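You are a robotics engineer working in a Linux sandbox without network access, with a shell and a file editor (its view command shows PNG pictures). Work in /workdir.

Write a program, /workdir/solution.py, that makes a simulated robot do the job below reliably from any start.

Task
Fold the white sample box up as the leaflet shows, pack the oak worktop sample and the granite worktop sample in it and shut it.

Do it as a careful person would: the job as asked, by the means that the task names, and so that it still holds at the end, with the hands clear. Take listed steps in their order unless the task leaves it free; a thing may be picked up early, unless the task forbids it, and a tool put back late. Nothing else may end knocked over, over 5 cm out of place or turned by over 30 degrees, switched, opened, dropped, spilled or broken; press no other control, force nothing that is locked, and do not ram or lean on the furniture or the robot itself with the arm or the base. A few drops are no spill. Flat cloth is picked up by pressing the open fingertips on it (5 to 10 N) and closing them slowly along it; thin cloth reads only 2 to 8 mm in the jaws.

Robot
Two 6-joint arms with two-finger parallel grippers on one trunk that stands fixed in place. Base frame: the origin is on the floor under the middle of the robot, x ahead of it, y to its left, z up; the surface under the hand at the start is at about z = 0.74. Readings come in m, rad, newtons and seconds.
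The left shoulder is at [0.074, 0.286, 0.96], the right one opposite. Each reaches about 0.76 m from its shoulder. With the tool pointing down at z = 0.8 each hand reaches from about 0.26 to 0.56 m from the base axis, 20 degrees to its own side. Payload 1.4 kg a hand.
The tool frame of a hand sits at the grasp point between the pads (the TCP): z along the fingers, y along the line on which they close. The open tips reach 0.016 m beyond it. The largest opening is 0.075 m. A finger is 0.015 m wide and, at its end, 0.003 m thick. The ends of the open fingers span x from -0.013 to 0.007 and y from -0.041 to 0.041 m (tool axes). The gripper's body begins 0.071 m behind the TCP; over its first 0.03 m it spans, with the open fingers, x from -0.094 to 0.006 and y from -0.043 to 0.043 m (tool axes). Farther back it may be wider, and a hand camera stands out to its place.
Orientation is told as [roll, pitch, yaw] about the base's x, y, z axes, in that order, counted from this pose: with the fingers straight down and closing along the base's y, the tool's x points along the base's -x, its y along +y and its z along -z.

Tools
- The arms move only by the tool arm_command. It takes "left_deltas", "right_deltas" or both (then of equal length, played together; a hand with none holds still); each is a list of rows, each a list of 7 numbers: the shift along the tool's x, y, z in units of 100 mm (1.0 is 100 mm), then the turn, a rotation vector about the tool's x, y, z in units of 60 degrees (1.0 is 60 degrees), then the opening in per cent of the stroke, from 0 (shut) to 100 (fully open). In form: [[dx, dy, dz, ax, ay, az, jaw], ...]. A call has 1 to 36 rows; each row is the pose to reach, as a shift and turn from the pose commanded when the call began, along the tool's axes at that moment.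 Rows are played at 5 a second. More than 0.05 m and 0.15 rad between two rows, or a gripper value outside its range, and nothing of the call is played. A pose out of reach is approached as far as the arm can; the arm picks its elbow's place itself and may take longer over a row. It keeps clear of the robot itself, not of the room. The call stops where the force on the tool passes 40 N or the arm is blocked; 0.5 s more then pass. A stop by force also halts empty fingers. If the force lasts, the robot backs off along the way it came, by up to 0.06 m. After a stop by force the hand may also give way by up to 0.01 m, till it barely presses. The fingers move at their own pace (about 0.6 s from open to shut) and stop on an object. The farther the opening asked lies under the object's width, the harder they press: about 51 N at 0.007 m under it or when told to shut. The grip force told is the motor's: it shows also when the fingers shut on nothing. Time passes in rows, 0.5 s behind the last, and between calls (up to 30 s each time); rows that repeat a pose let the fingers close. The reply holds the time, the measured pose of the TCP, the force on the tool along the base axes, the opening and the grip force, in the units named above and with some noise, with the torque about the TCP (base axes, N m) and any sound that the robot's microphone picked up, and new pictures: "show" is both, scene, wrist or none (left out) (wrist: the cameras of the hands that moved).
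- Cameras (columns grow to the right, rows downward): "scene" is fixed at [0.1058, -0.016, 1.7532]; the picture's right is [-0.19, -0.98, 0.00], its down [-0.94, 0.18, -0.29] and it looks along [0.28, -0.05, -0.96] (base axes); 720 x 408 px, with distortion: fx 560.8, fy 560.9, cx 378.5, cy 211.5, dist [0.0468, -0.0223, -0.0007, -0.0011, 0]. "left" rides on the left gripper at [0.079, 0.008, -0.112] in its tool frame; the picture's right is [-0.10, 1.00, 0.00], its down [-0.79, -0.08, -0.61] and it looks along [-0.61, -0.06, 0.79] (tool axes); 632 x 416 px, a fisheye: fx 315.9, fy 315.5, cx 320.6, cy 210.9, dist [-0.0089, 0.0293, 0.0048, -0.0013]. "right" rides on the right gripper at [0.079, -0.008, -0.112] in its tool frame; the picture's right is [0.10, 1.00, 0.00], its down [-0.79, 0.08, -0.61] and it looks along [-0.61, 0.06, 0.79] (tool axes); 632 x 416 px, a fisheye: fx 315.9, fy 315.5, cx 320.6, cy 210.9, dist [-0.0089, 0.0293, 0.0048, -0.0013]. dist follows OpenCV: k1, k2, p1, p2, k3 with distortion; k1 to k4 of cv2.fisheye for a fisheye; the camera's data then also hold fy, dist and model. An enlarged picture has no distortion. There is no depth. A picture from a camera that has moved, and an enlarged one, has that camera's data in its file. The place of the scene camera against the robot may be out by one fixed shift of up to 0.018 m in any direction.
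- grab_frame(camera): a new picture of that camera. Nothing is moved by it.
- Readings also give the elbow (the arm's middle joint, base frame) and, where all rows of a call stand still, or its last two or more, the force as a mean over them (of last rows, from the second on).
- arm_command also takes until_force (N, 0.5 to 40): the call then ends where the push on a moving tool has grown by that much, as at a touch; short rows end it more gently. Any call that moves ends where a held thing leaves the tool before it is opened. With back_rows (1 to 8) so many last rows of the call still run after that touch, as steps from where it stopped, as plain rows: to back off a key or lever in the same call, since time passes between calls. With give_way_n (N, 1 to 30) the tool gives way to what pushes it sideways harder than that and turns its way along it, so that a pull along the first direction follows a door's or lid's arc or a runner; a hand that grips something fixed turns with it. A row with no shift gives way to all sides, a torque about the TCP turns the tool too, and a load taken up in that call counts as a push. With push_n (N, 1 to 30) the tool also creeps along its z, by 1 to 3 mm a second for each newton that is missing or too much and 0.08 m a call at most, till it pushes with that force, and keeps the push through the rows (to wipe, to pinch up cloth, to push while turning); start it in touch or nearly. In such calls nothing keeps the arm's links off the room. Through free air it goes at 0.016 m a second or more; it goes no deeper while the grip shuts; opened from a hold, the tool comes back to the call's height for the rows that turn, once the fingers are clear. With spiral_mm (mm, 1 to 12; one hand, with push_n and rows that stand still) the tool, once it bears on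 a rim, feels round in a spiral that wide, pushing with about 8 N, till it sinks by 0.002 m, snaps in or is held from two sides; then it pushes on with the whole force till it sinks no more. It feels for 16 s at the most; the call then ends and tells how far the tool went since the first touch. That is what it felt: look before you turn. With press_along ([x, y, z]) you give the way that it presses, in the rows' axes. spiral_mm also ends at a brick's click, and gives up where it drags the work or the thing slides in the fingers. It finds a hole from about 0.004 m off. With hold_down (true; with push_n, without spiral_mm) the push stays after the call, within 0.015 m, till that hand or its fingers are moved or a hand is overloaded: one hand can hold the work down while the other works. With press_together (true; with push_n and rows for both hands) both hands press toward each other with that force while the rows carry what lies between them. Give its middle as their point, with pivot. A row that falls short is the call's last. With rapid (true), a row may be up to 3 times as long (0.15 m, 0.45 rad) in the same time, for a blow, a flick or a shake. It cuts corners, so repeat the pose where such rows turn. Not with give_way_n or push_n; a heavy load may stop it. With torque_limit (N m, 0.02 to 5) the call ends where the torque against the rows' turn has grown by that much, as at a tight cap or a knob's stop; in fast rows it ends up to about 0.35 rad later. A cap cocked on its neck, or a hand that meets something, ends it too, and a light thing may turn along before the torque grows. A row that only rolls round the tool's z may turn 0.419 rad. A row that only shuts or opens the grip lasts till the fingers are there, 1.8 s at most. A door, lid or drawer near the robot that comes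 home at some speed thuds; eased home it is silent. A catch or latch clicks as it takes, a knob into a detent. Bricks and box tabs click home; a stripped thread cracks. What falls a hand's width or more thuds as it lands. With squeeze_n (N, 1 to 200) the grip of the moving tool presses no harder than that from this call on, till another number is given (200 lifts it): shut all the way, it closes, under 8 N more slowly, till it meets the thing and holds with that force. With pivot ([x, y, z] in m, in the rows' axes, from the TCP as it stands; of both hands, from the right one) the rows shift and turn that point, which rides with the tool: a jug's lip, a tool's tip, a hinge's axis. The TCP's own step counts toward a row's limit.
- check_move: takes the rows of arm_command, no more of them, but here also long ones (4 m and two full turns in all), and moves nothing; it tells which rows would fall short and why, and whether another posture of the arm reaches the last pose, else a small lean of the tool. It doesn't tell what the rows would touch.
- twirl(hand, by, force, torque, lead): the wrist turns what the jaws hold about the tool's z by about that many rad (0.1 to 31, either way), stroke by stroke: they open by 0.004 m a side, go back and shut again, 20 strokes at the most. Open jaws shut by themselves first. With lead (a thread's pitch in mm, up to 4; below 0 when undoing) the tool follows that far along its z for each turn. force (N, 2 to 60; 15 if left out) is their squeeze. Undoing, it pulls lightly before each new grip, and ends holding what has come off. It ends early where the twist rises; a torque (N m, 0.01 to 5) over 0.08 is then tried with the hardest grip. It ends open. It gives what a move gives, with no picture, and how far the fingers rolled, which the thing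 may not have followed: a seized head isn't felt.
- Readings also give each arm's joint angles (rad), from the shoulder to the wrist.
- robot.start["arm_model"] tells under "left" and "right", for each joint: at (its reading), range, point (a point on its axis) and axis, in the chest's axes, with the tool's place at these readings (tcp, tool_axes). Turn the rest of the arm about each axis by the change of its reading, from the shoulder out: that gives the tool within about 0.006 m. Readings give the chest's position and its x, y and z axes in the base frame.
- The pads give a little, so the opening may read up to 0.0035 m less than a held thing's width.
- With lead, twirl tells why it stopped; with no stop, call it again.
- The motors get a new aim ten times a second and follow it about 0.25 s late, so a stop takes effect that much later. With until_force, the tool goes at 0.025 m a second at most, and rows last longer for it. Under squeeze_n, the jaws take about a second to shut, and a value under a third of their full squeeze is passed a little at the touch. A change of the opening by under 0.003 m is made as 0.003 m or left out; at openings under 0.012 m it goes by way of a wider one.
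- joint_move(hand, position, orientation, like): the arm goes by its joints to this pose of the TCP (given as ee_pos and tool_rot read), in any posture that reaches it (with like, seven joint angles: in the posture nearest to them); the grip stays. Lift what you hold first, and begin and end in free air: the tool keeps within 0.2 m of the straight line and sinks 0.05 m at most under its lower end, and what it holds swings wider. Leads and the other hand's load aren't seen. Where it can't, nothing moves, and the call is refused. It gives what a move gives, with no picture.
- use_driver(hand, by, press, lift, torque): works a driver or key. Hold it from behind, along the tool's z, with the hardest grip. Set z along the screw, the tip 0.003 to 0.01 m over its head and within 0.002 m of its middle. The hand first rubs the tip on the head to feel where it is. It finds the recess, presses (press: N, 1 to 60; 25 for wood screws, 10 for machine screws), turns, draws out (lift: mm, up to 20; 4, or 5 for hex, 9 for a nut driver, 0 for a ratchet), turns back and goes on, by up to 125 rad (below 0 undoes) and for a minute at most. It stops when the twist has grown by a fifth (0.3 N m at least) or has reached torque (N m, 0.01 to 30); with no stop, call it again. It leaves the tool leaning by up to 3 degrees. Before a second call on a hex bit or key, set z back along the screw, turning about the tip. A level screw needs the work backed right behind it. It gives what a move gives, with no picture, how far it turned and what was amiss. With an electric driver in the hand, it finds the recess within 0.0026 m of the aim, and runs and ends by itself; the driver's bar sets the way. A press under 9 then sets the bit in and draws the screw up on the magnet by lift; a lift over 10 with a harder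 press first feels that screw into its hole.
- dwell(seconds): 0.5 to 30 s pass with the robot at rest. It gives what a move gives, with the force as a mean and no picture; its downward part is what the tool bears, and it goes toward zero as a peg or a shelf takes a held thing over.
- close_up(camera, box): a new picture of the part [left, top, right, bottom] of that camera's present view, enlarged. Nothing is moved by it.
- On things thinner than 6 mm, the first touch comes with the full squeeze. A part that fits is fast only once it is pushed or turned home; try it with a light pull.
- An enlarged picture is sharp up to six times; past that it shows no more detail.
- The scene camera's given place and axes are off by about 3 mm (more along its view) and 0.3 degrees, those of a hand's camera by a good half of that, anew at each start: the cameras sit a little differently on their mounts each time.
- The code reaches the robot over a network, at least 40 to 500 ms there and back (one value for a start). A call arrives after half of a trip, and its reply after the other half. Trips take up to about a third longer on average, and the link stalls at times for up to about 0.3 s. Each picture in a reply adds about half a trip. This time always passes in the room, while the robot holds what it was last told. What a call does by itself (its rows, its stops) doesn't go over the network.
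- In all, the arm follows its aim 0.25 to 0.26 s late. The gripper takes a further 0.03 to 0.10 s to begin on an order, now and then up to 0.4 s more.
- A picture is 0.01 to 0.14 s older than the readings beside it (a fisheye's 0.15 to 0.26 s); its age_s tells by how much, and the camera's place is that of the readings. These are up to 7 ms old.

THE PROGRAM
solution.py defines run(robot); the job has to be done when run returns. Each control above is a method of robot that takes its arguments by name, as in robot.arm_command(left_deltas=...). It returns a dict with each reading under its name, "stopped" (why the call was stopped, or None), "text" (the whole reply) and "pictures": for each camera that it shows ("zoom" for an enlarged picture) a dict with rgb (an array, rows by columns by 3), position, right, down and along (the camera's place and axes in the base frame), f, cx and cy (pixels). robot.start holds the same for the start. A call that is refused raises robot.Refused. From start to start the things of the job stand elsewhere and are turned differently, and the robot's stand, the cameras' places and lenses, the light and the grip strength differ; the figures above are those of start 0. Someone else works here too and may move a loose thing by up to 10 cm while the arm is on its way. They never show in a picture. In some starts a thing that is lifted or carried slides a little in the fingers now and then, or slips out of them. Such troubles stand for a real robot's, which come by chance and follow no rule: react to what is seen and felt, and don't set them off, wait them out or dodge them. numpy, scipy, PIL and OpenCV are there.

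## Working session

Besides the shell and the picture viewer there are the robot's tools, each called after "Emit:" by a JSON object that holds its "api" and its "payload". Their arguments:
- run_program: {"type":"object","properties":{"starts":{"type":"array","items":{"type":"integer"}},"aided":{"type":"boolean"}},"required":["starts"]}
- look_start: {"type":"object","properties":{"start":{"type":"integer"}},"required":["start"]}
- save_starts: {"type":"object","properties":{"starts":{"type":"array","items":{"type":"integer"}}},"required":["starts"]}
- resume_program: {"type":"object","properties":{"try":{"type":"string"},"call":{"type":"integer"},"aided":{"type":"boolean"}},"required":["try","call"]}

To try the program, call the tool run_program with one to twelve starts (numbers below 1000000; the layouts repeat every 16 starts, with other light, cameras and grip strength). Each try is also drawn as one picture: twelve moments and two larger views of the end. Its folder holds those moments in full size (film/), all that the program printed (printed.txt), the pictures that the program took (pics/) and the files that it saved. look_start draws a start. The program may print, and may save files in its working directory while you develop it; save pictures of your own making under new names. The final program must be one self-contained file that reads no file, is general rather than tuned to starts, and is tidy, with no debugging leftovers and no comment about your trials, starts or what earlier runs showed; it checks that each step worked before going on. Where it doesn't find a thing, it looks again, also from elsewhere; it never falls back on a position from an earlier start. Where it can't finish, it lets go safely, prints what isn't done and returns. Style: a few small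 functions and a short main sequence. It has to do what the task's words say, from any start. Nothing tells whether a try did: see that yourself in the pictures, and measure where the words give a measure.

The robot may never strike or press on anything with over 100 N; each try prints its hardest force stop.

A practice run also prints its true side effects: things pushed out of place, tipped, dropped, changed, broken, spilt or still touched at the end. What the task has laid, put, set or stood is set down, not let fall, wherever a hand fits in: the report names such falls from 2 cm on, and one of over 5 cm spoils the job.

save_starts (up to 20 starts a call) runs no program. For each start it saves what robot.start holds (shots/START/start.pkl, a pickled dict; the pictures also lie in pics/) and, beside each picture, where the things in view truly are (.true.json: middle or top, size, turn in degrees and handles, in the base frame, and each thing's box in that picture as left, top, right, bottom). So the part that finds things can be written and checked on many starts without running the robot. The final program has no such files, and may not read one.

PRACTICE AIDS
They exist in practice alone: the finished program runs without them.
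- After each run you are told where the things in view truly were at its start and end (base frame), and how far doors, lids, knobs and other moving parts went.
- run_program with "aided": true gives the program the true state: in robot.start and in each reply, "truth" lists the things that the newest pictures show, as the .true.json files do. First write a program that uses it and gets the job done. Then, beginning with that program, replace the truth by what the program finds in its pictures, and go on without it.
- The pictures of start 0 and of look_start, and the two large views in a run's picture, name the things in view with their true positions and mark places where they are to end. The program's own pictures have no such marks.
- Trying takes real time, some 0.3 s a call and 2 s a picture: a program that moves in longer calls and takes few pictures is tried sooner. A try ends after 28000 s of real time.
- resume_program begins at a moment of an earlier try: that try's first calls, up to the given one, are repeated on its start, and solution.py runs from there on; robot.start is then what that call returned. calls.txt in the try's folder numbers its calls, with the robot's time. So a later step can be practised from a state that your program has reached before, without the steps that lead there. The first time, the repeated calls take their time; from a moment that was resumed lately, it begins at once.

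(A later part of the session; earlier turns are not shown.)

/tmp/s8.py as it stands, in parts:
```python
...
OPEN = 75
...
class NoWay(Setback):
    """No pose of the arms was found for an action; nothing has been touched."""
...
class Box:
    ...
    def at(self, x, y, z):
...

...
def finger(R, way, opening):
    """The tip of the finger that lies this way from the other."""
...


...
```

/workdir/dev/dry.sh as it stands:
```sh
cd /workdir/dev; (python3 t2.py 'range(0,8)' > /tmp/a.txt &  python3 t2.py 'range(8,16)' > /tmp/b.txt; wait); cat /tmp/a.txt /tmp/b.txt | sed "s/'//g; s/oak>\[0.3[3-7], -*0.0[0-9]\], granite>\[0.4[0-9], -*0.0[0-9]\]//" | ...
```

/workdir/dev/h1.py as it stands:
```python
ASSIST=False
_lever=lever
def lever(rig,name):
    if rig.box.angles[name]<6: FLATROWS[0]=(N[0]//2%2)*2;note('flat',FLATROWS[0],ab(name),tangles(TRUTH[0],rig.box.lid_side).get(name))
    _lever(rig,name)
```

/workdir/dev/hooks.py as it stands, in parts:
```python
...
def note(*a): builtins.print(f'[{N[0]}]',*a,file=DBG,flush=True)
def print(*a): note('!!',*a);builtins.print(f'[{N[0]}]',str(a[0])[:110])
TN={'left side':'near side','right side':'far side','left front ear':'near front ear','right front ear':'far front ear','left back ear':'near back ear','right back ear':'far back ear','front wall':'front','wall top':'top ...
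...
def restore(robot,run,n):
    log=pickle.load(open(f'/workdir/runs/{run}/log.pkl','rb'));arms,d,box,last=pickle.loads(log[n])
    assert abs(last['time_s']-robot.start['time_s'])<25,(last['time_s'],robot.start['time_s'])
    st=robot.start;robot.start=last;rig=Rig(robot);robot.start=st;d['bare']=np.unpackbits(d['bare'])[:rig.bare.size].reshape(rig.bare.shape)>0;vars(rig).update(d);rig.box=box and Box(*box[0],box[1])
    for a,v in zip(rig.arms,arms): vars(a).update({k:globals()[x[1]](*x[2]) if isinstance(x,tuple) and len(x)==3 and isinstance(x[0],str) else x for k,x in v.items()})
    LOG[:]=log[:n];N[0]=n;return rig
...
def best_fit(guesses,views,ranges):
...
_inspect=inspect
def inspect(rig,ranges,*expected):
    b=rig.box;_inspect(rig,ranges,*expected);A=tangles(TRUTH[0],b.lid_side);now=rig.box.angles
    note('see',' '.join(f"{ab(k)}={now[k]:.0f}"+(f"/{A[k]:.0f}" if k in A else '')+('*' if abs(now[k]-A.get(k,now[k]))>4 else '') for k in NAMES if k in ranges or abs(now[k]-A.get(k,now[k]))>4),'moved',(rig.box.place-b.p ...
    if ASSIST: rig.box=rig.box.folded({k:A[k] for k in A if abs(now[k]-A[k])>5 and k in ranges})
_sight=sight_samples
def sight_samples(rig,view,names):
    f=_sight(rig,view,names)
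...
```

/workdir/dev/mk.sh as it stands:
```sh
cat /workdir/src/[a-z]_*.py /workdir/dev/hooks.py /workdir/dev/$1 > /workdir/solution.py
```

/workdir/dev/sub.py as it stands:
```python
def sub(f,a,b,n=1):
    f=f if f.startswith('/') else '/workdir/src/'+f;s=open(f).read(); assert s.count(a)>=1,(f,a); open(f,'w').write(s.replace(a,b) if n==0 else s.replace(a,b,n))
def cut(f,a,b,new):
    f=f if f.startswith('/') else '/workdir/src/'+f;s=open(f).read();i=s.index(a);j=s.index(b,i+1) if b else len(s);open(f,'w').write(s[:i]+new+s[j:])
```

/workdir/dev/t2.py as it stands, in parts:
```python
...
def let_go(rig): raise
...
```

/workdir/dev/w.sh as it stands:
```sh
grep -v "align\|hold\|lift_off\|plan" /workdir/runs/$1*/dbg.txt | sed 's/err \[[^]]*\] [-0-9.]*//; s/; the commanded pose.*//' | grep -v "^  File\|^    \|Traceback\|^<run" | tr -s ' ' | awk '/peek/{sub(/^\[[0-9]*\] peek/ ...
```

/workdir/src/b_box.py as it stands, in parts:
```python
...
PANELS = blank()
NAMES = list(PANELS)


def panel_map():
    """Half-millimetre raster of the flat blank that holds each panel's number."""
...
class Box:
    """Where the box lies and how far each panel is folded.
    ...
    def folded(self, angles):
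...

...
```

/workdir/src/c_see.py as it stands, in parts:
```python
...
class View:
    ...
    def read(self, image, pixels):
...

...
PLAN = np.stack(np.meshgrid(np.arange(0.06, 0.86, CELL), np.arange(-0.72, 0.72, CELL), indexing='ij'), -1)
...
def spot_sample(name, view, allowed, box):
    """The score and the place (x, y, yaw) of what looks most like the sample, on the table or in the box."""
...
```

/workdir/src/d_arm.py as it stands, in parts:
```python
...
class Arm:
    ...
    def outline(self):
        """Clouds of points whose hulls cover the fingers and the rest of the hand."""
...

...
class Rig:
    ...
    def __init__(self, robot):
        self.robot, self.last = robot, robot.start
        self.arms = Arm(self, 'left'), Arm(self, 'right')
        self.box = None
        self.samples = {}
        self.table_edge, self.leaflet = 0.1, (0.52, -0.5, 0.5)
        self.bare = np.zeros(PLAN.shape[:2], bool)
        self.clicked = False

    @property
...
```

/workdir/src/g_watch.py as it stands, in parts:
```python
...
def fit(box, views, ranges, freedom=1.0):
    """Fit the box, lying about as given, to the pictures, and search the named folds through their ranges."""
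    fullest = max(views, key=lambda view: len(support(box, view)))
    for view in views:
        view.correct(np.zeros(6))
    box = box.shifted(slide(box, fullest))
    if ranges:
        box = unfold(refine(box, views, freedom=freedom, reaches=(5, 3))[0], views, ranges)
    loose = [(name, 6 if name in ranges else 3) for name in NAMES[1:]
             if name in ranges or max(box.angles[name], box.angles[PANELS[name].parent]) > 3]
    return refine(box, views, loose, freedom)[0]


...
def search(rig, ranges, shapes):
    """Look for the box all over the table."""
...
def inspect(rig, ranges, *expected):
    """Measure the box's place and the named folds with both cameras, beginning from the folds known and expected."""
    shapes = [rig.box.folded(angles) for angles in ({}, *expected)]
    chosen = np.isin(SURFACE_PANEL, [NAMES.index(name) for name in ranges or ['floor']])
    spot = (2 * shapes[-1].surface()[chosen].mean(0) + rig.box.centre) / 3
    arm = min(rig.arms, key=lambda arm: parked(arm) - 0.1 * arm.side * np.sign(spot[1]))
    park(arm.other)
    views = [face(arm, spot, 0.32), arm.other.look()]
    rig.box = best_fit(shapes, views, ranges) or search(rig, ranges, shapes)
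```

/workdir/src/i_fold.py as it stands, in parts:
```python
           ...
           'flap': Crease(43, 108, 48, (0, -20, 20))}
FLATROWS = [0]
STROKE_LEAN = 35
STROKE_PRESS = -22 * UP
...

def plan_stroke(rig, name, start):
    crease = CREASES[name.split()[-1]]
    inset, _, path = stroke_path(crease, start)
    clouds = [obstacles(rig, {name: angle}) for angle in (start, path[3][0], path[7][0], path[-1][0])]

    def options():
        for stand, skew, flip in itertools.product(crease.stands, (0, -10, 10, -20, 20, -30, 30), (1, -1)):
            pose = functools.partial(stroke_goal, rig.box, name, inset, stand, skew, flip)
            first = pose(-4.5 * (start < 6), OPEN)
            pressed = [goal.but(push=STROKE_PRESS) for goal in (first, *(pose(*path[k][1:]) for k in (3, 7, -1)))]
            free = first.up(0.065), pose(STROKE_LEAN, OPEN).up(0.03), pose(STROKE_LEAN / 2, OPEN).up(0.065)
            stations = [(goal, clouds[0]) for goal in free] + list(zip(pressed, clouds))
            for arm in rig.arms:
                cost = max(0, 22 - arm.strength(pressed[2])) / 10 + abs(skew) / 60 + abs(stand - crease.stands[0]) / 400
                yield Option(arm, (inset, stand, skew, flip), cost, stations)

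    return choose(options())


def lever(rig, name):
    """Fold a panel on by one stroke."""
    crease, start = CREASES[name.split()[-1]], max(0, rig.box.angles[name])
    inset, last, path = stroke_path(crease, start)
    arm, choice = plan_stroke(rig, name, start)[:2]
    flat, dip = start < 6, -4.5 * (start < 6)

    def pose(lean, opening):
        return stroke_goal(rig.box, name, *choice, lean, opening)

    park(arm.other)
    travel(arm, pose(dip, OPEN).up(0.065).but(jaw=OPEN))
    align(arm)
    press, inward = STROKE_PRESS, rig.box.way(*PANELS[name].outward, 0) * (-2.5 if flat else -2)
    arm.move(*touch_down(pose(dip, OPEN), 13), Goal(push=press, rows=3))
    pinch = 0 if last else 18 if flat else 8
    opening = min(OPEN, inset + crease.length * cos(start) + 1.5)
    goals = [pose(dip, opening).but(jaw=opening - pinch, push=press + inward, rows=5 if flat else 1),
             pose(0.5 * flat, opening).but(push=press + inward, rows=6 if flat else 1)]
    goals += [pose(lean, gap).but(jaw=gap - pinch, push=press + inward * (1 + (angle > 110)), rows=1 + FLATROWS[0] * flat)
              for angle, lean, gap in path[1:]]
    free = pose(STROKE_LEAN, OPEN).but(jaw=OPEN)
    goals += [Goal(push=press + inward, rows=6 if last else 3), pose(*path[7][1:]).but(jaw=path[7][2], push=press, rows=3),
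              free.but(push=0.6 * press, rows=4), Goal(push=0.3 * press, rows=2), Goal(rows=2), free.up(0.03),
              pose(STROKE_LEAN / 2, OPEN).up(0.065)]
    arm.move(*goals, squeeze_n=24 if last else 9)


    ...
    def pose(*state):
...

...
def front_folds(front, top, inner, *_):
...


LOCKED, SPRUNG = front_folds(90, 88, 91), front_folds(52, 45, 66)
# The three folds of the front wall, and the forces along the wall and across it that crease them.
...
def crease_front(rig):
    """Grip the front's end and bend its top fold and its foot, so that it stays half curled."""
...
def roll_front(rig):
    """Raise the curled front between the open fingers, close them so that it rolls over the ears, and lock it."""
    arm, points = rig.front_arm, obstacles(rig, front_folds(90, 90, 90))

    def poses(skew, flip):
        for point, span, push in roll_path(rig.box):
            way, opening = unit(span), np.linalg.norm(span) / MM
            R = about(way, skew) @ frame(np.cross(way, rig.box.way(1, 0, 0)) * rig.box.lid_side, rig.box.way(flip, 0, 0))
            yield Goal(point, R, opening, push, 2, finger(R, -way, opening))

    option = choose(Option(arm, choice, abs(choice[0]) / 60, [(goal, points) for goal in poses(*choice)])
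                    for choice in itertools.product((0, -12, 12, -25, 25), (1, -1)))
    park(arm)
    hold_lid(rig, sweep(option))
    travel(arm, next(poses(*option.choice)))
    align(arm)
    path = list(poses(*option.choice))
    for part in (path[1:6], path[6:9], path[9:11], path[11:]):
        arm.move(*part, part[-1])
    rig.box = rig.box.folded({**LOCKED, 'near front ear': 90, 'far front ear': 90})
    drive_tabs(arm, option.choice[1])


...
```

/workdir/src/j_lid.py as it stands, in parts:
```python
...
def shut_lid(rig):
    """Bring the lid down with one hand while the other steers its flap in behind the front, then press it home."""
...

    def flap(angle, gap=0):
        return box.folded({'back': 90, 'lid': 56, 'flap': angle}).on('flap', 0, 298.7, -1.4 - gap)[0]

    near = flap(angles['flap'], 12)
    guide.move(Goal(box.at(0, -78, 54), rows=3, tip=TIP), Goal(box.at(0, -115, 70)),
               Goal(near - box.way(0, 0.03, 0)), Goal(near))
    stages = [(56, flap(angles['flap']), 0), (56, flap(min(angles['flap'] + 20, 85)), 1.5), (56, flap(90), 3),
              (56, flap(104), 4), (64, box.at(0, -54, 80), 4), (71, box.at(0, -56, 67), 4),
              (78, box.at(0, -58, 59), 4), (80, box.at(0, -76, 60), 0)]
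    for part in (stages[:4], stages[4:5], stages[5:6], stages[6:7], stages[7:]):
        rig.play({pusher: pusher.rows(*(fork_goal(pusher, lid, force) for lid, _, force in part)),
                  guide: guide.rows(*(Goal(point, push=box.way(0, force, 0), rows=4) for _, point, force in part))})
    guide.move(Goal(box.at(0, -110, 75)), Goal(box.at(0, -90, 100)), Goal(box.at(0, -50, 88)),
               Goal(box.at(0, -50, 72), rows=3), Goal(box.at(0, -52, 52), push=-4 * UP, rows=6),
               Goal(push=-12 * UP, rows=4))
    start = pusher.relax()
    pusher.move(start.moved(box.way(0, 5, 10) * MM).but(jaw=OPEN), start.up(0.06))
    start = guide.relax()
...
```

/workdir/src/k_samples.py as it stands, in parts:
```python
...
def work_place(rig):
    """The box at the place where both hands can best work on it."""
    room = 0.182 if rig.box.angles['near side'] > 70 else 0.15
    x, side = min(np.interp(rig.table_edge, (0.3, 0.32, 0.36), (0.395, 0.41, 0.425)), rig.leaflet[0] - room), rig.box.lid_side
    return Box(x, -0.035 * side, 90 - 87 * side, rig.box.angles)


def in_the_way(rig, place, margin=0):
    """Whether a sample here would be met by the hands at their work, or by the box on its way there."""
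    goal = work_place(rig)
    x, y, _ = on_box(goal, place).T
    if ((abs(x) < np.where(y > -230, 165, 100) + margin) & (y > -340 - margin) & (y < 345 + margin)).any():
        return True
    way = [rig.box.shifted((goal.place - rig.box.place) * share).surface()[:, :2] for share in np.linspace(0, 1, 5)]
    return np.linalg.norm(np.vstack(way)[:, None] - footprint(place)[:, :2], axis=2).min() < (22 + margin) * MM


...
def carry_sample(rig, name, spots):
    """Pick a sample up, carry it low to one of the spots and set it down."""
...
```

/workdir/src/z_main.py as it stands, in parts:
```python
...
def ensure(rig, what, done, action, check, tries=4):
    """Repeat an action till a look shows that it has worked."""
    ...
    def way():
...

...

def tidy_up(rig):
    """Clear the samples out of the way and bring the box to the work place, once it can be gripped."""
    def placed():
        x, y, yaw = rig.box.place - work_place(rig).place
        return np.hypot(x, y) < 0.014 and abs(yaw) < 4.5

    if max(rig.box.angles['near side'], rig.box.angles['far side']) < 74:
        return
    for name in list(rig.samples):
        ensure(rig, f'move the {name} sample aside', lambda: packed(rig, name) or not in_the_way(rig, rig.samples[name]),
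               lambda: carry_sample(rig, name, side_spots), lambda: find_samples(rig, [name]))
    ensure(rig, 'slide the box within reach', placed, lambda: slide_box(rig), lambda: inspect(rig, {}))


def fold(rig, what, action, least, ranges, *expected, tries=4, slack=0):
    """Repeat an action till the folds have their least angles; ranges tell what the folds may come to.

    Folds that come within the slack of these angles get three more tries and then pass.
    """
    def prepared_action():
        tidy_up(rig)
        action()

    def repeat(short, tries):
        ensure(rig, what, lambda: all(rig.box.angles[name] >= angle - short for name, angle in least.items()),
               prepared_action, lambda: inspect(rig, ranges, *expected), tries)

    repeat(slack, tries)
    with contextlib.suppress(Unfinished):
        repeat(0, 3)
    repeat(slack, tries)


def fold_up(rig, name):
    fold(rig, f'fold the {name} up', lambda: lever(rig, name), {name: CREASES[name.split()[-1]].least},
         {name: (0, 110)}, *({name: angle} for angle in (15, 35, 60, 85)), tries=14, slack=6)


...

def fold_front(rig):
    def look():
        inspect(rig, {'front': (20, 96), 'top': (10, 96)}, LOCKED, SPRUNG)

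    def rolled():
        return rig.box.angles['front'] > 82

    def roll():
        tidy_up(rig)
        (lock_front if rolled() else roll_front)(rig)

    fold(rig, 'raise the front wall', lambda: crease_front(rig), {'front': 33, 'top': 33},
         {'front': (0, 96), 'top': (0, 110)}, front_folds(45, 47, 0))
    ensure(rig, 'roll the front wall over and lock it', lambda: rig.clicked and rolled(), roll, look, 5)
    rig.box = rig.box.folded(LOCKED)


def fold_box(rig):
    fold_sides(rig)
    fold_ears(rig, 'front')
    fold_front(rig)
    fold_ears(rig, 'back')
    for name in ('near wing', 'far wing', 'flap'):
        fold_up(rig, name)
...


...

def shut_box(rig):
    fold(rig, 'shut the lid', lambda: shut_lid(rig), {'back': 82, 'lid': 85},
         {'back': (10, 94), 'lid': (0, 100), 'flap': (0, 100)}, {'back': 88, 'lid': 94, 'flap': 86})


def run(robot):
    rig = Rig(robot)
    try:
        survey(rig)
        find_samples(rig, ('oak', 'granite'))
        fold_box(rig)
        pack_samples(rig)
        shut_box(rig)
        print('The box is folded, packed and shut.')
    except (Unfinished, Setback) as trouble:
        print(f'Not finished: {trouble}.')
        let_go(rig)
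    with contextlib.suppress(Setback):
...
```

View /tmp/a.png

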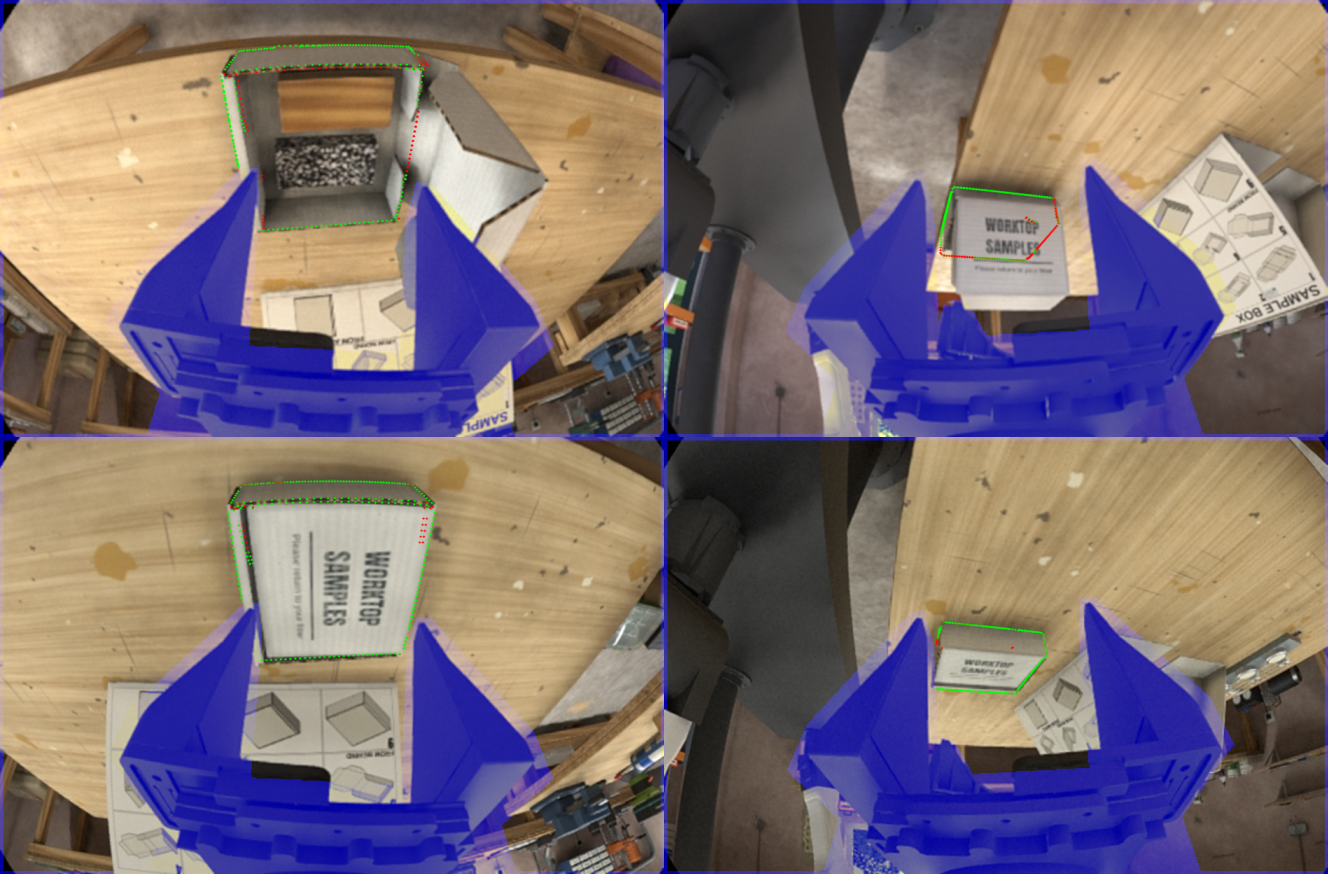

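```bash
cd /workdir/dev; cat > /tmp/e.py <<'E'
exec(open('sub.py').read())
sub('i_fold.py',"FLATROWS = [0]\n","")
sub('i_fold.py',"rows=1 + FLATROWS[0] * flat)","rows=1 + flat)")
sub('i_fold.py',"def plan_stroke(rig, name, start):",'''def first_lean(box, name):
    """A flat panel is met with the outer finger low, and lower on the far side, where the arm's give lifts that finger."""
    return -4.5 - 3.5 * max(0, box.way(*PANELS[name].outward, 0)[0]) if box.angles[name] < 6 else 0


def plan_stroke(rig, name, start):''')
sub('i_fold.py',"""            first = pose(-4.5 * (start < 6), OPEN)
""","""            first = pose(first_lean(rig.box, name), OPEN)
            if first.point[0] < rig.table_edge + 0.025:
                continue
""")
sub('i_fold.py',"flat, dip = start < 6, -4.5 * (start < 6)","flat, dip = start < 6, first_lean(rig.box, name)")
sub('i_fold.py',"LOCKED, SPRUNG = front_folds(90, 88, 91), front_folds(52, 45, 66)","SPRUNG = front_folds(52, 45, 66)")
sub('i_fold.py',"rig.box.folded({**LOCKED, 'near front ear': 90, 'far front ear': 90})","rig.box.folded(LOCKED)")
sub('b_box.py',"NAMES = list(PANELS)\n","""NAMES = list(PANELS)
# The folds that are held square once the front wall is rolled over.
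LOCKED = dict.fromkeys(('front', 'top', 'inner', 'near side', 'far side', 'near front ear', 'far front ear'), 89.6)
""")
sub('g_watch.py',"""    loose = [(name, 6 if name in ranges else 3) for name in NAMES[1:]
             if name in ranges or max(box.angles[name], box.angles[PANELS[name].parent]) > 3]
""","""    held = LOCKED if box.angles['inner'] > 80 else ()
    loose = [(name, 6 if name in ranges else 3) for name in NAMES[1:]
             if name in ranges or name not in held and max(box.angles[name], box.angles[PANELS[name].parent]) > 3]
""")
sub('g_watch.py',"        if box:\n","        if box and box.place[0] < rig.leaflet[0]:\n")
cut('k_samples.py',"    room = 0.182","def in_the_way",'''    edge, foot, side = rig.table_edge, rig.leaflet[0], rig.box.lid_side
    room = 0.182 if rig.box.angles['near side'] > 70 else 0.15
    x = min(np.interp(edge, (0.3, 0.32, 0.36), (0.395, 0.41, 0.425)), foot - room)
    if rig.near_wing_due:
        x = max(0.395, edge + 0.11)
    return Box(np.clip(x + rig.nudge, edge + 0.055, foot - 0.14), -0.035 * side, 90 - 87 * side, rig.box.angles)


''')
sub('d_arm.py',"        self.clicked = False\n","        self.clicked, self.near_wing_due, self.nudge = False, False, 0\n")
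sub('z_main.py','''def fold(rig, what''','''def at_work_place(rig, action):
    """Do an action with the box at the work place or, if it cannot be reached there, a little off it."""
    for rig.nudge in (rig.nudge, 0.025, -0.025, 0.045, -0.045, 0):
        tidy_up(rig)
        try:
            return action()
        except NoWay:
            let_go(rig)
    raise NoWay('no way to reach it')


def fold(rig, what''')
sub('z_main.py','''    def prepared_action():
        tidy_up(rig)
        action()

''','')
sub('z_main.py',"prepared_action, lambda","lambda: at_work_place(rig, action), lambda")
sub('z_main.py',"    repeat(slack, tries)\n    with","    rig.nudge = 0\n    repeat(slack, tries)\n    with")
cut('z_main.py',"def fold_front","def fold_box",'''def fold_front(rig):
    def rolled():
        return rig.box.angles['front'] > 82

    def roll():
        at_work_place(rig, lambda: (lock_front if rolled() else roll_front)(rig))

    def look():
        inspect(rig, {'front': (20, 96), 'top': (10, 96)}, LOCKED, SPRUNG)
        rig.box = rig.box.folded(LOCKED if rolled() else {})

    fold(rig, 'raise the front wall', lambda: crease_front(rig), {'front': 33, 'top': 33},
         {'front': (0, 96), 'top': (0, 110)}, front_folds(45, 47, 0))
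    ensure(rig, 'roll the front wall over and lock it', lambda: rig.clicked and rolled(), roll, look, 6)


''')
sub('z_main.py',"        fold_up(rig, name)\n    ranges","        rig.near_wing_due = name == 'near wing'\n        fold_up(rig, name)\n    ranges")
sub('z_main.py',"""        tidy_up(rig)
        carry_sample(rig, name, box_spots)""","""        at_work_place(rig, lambda: carry_sample(rig, name, box_spots))""")
cut('z_main.py',"def shut_box","def run",'''def shut_box(rig):
    """Shut the lid till it is seen to stay down and to hide the oak, as an open box has much the same outline."""
    def shut():
        return rig.box.angles['back'] > 82 and rig.box.angles['lid'] > 88

    def look():
        ranges, sprung = {'back': (10, 80), 'lid': (0, 80), 'flap': (30, 100)}, {'back': 50, 'lid': 43, 'flap': 68}
        view = inspect(rig, {**ranges, 'back': (10, 94), 'lid': (0, 100)}, sprung, {'back': 88, 'lid': 95, 'flap': 85})
        inside = np.linalg.norm(PLAN - rig.box.centre[:2], axis=2) < 0.11
        if shut() and spot_sample('oak', view, inside, rig.box.folded(sprung))[0] > 0.55:
            rig.box = rig.box.folded(sprung)
            inspect(rig, ranges)

    ensure(rig, 'shut the lid', shut, lambda: at_work_place(rig, lambda: shut_lid(rig)), look, 6)


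''')
sub('g_watch.py',"""    rig.box = best_fit(shapes, views, ranges) or search(rig, ranges, shapes)
""","""    rig.box = best_fit(shapes, views, ranges) or search(rig, ranges, shapes)
    return views[0]
""")
sub('g_watch.py',"beginning from the folds known and expected.\"\"\"","beginning from the folds known and expected.\n\n    Returns the nearer picture.\n    \"\"\"")
sub('/workdir/dev/hooks.py',"b=rig.box;_inspect(rig,ranges,*expected);","b=rig.box;view=_inspect(rig,ranges,*expected);")
sub('/workdir/dev/hooks.py',"if abs(now[k]-A[k])>5 and k in ranges})\n","if abs(now[k]-A[k])>5 and k in ranges})\n    return view\n")
sub('/workdir/dev/hooks.py',"vars(rig).update(d);","vars(rig).update(d);")
sub('/workdir/dev/hooks.py',"builtins.print(f'[{N[0]}]',str(a[0])[:110])","('looking again' in a[0]) or builtins.print(f'[{N[0]}]',str(a[0])[:110])")
E
python /tmp/e.py; grep -n "flat . fs" ../runs/125_start2/dbg.txt | head -2; sed -n 1,27p t2.py | cut -c1-220
```

```text
21:[140] flat 0 fs 0.2
24:[148] flat 0 fs 0.1
exec(open('v0.py').read());exec(open('fake.py').read())
from geo import truth
import traceback
EDGE=[.21,.36,.32,.27,.16,.22,.26,.27,.26,.3,.25,.3,.21,.21,.3,.21];FOOT=[.55,.735,.68,.62,.555,.57,.61,.63,.585,.67,.655,.68,.56,.54,.68,.67]
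V=len(sys.argv)>2;NEXT={};LOW=[]
def align(arm,steady=False): arm.rig.robot.calls+=1
def inspect(rig,ranges,*expected):
    rig.box=NEXT.pop('box',rig.box).folded(NEXT.pop('ang',expected[0] if expected else {}));shapes=[rig.box]
    chosen = np.isin(SURFACE_PANEL, [NAMES.index(name) for name in ranges or ['floor']])
    spot = (2 * shapes[-1].surface()[chosen].mean(0) + rig.box.centre) / 3
    arm = min(rig.arms, key=lambda arm: parked(arm) - 0.1 * arm.side * np.sign(spot[1]))
    park(arm.other);face(arm,spot,0.32);arm.other.look()
def sight_samples(rig,view,names):
    for n in names: rig.samples[n]=TS[n].copy()
    return names
_lever=lever
def lever(rig,name):
    _lever(rig,name);a=rig.box.angles[name];NEXT['ang']={name:min(0.6*(stroke_path(CREASES[name.split()[-1]],a)[2][-1][0]-12),78 if 'side' in name else 92) if a>5 else 20}
_slide=slide_box
def slide_box(rig): _slide(rig);NEXT['box']=work_place(rig)
_carry=carry_sample
def carry_sample(rig,name,spots):
    _carry(rig,name,spots);TS[name]=rig.samples[name].copy();LOW.append(f'{name}>{TS[name][:2].round(2).tolist()}')
    if name=='oak': rig.robot.w=0
_lock=drive_tabs
def drive_tabs(arm,flip): arm.rig.clicked=True;_lock(arm,flip)
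_drag=drag_sample
```

```bash
cd /workdir/dev; cat > h2.py <<'E'
FROM=('125_start2',611);WATCH=('shut_lid',);ASSIST=False
def main(rig):
    rig.box=rig.box.folded({**LOCKED,'lid':0,'back':36});inspect(rig,{})
    shut_box(rig)
E
sh mk.sh h2.py
```

```text
(no output)
```

Emit:
{"api": "resume_program", "payload": {"try": "125_start2", "call": 611, "aided": true}}

```text
start 2: the program ran to its end; ended at 1821 s after 34 calls; force stops 1, the hardest at 40 N; side effects: none; picture: runs/126_start2/film.png
truly, at the start (base frame, m): white sample box middle [0.482, 0.075, 0.741], turned 16.0 degrees; oak worktop sample middle [0.487, 0.423, 0.75], turned 6.0 degrees; white sample box inside top [0.482, 0.077, 0.743], turned 16.0 degrees; granite worktop sample middle [0.509, -0.257, 0.75], turned 95.0 degrees; white sample box left lid wing middle [0.329, 0.239, 0.741], turned to 0.0 degrees (shut 90.0, open 0.0); white sample box left back ear middle [0.347, 0.141, 0.741], turned to 0.0 degrees (shut 90.0, open 0.0); white sample box lid middle [0.426, 0.265, 0.741], turned to 0.0 degrees (shut 90.0, open 0.0); white sample box back wall middle [0.454, 0.173, 0.741], turned to -0.0 degrees (shut 90.0, open 0.0); white sample box left side middle [0.376, 0.044, 0.741], turned to 0.0 degrees (shut 90.0, open 0.0); white sample box lid flap middle [0.4, 0.352, 0.741], turned to 0.0 degrees (shut 90.0, open 0.0); white sample box right lid wing middle [0.522, 0.296, 0.741], turned to 0.0 degrees (shut 90.0, open 0.0); white sample box right back ear middle [0.56, 0.204, 0.741], turned to 0.0 degrees (shut 90.0, open 0.0); white sample box left front ear middle [0.405, -0.054, 0.741], turned to -0.0 degrees (shut 90.0, open 0.0); white sample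 box right side middle [0.589, 0.107, 0.741], turned to 0.0 degrees (shut 90.0, open 0.0); white sample box front wall middle [0.511, -0.022, 0.741], turned to -0.0 degrees (shut 90.0, open 0.0); white sample box wall top middle [0.519, -0.048, 0.741], turned to -0.0 degrees (shut 90.0, open 0.0)
truly, at the end (base frame, m): white sample box inside top [0.399, -0.058, 0.743], turned 1.0 degrees; white sample box left lid wing middle [0.317, -0.056, 0.768], turned to 87.9 degrees (shut 90.0, open 0.0); white sample box lid middle [0.399, -0.052, 0.787], turned to 95.1 degrees (shut 90.0, open 0.0); white sample box left side middle [0.313, -0.061, 0.766], turned to 89.7 degrees (shut 90.0, open 0.0); white sample box wall top middle [0.401, -0.133, 0.79], turned to 93.5 degrees (shut 90.0, open 0.0); white sample box inner wall middle [0.401, -0.129, 0.766], turned to 85.7 degrees (shut 90.0, open 0.0); white sample box lid flap middle [0.401, -0.124, 0.764], turned to 84.6 degrees (shut 90.0, open 0.0); white sample box front wall middle [0.401, -0.136, 0.766], turned to 89.4 degrees (shut 90.0, open 0.0); white sample box back wall middle [0.398, 0.018, 0.766], turned to 87.6 degrees (shut 90.0, open 0.0); white sample box right side middle [0.486, -0.058, 0.766], turned to 89.7 degrees (shut 90.0, open 0.0)
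truly, parts that move: white sample box left lid wing turns from 90 (shut) to 0 (open) degrees: 0 at the start, 0 to 88.3 on the way, 87.9 at the end; white sample box left back ear turns from 90 (shut) to 0 (open) degrees: 0 at the start, -50.2 to 161.5 on the way, 89.4 at the end; white sample box lid turns from 90 (shut) to 0 (open) degrees: 0 at the start, -0.7 to 95.1 on the way, 95.1 at the end; white sample box back wall turns from 90 (shut) to 0 (open) degrees: -0 at the start, -2.6 to 90.5 on the way, 87.6 at the end; white sample box left side turns from 90 (shut) to 0 (open) degrees: 0 at the start, 0 to 155.8 on the way, 89.7 at the end; white sample box lid flap turns from 90 (shut) to 0 (open) degrees: 0 at the start, -0.8 to 125.2 on the way, 84.6 at the end; white sample box right lid wing turns from 90 (shut) to 0 (open) degrees: 0 at the start, 0 to 88.7 on the way, 87.9 at the end; white sample box right back ear turns from 90 (shut) to 0 (open) degrees: 0 at the start, -31.8 to 159.5 on the way, 89.4 at the end
```

```bash
cd /workdir; grep "align" runs/126*/dbg.txt; sh dev/w.sh 126 34 | cut -c1-150
```

```text
[616]  align hold r [ 3.5 -7.1  0.1] [ 0.3  0.6 -2.6  0.2  0.2 -0. ] err [ 7.7 15.2] 2.9

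[614] see moved [-0.1 0.5 0.1] 0.90 0.75 fw=87.7
[620] push_lid l [ -2.3 -0.5 134.5] aim [ -0. -3.9 142. ] F [-2.2 4.2 -0.2] o 0.0 lid=42.5 back=90.5 nbe=90.0 fbe=90.0
[622] shut_lid l [-1.9 26.4 83.3] aim [ 0. 27.7 85.1] F [-1.2 0.3 1.5] o 69.7 lid=58.1
[624] shut_lid r [ -1.9 -76.2 129.2] aim [ 0. -74.6 132.4] F [ 3.9 -1.3 -0.1] o 0.0 
[626] shut_lid l [-2.1 26.4 84.4] aim [ 0. 27.7 85.1] F [-2.7 5.2 2.2] o 69.7
[626] shut_lid r [ -2.3 -50.9 107.6] aim [ -0. -53.4 102.7] F [ 0.2 -3.5 1.7] o 0.0 flap=105.0 lid=56.9
[628] shut_lid l [-1.7 21.1 79. ] aim [ 0. 23.4 78. ] F [-2.5 6.1 2.3] o 69.4
[628] shut_lid r [ -3.5 -52.2 82.5] aim [ -0. -54. 80.] F [ 0.7 -2.6 1.8] o 0.0 flap=118.6 lid=63.2
[630] shut_lid l [-1.4 18.2 72.7] aim [ 0. 20.4 71.3] F [-2.7 6.6 2.9] o 66.4
[630] shut_lid r [ -2.7 -53.9 66.6] aim [ -0. -56. 67.] F [-0.3 -1.9 0.9] o 0.0 flap=123.1 lid=69.7
[632] shut_lid l [-0.9 14.6 68.5] aim [-0. 18.3 64.2] F [-4. 7.4 2.9] o 66.4
[632] shut_lid r [ -2.6 -54.8 57.9] aim [ -0. -58. 59.] F [-2.3 -2.3 1.1] o 0.0 flap=125.2 lid=73.8
[634] shut_lid l [-0.6 16.2 63.7] aim [-0. 17.9 62.2] F [-0.2 0.5 3. ] o 66.6
[634] shut_lid r [ 1.4 -77.3 59.7] aim [ -0. -76. 60.] F [-0.5 -0.4 -1.8] o 0.0 flap=95.4 back=89.1 lid=79.5
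[636] shut_lid r [ -2.6 -56.4 44.2] aim [ -0. -52. 52.] F [ 1.2 -1.4 11.7] o 0.0 flap=84.5 back=87.6 lid=95.1
[638] shut_lid l [ -3.3 54.5 119.6] aim [ -3. 55.4 121.8] F [-2.4 2.3 -1.8] o 74.5 
[640] shut_lid r [ -5.1 -68.7 135.3] aim [ -5.8 -68.1 134.9] F [ 1.8 -0.1 -1.1] o 0.0 
[645] see back=85/88 lid=96/95 flap=54/85* moved [ 0.2 -1.2 -0.1] 0.91 0.82
[645] real 59
```

```bash
cd /workdir/dev; cat > /tmp/e.py <<'E'
exec(open('sub.py').read())
sub('j_lid.py',"""              (56, flap(104), 4), (64, box.at(0, -54, 80), 4), (71, box.at(0, -56, 67), 4),
              (78, box.at(0, -58, 59), 4), (80, box.at(0, -76, 60), 0)]
    for part in (stages[:4], stages[4:5], stages[5:6], stages[6:7], stages[7:]):""","""              (56, flap(104), 4), (64, box.at(0, -54, 80), 4), (72, box.at(0, -56, 67), 4),
              (80, box.at(0, -58, 59), 4), (85, box.at(0, -62, 58), 3), (86, box.at(0, -76, 60), 0)]
    for part in (stages[:4], *([stage] for stage in stages[4:])):""")
sub('/workdir/dev/t2.py',"expected[0] if expected else {}","expected[-1 if 'lid' in ranges and 'flap' in ranges else 0] if expected else {}")
sub('/workdir/dev/t2.py',"def sight_samples","def spot_sample(*a): return 0,0\ndef sight_samples")
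E
python /tmp/e.py; echo "ASSIST=False" > h1.py; sh mk.sh h1.py; sh dry.sh | sed 's/fold_ear:0.7, //; s/[a-z]*>\[[^]]*\],* *//g'
```

```text
0 ok [] 355 4232 11
1 ok [NO plan_stroke, ] 340 3957 10
2 ok [plan_stroke:0.7, ] 351 4074 10
3 ok [] 331 3916 10
4 ok [plan_stroke:0.7, ] 350 4139 10
5 ok [] 333 4015 10
6 ok [] 331 3934 10
7 ok [plan_stroke:0.8, ] 336 4039 11
8 ok [NO plan_stroke, ] 324 3969 9
9 ok [] 345 4092 10
10 ok [NO plan_stroke, ] 332 3939 10
11 ok [plan_stroke:0.6, ] 344 4042 10
12 ok [] 345 4081 10
13 ok [NO plan_stroke, ] 353 4235 10
14 ok [] 340 3995 10
15 ok [NO plan_carry, drag[ 0.6  0.2 90. ], plan_carry:0.1, ] 331 3912 10
```

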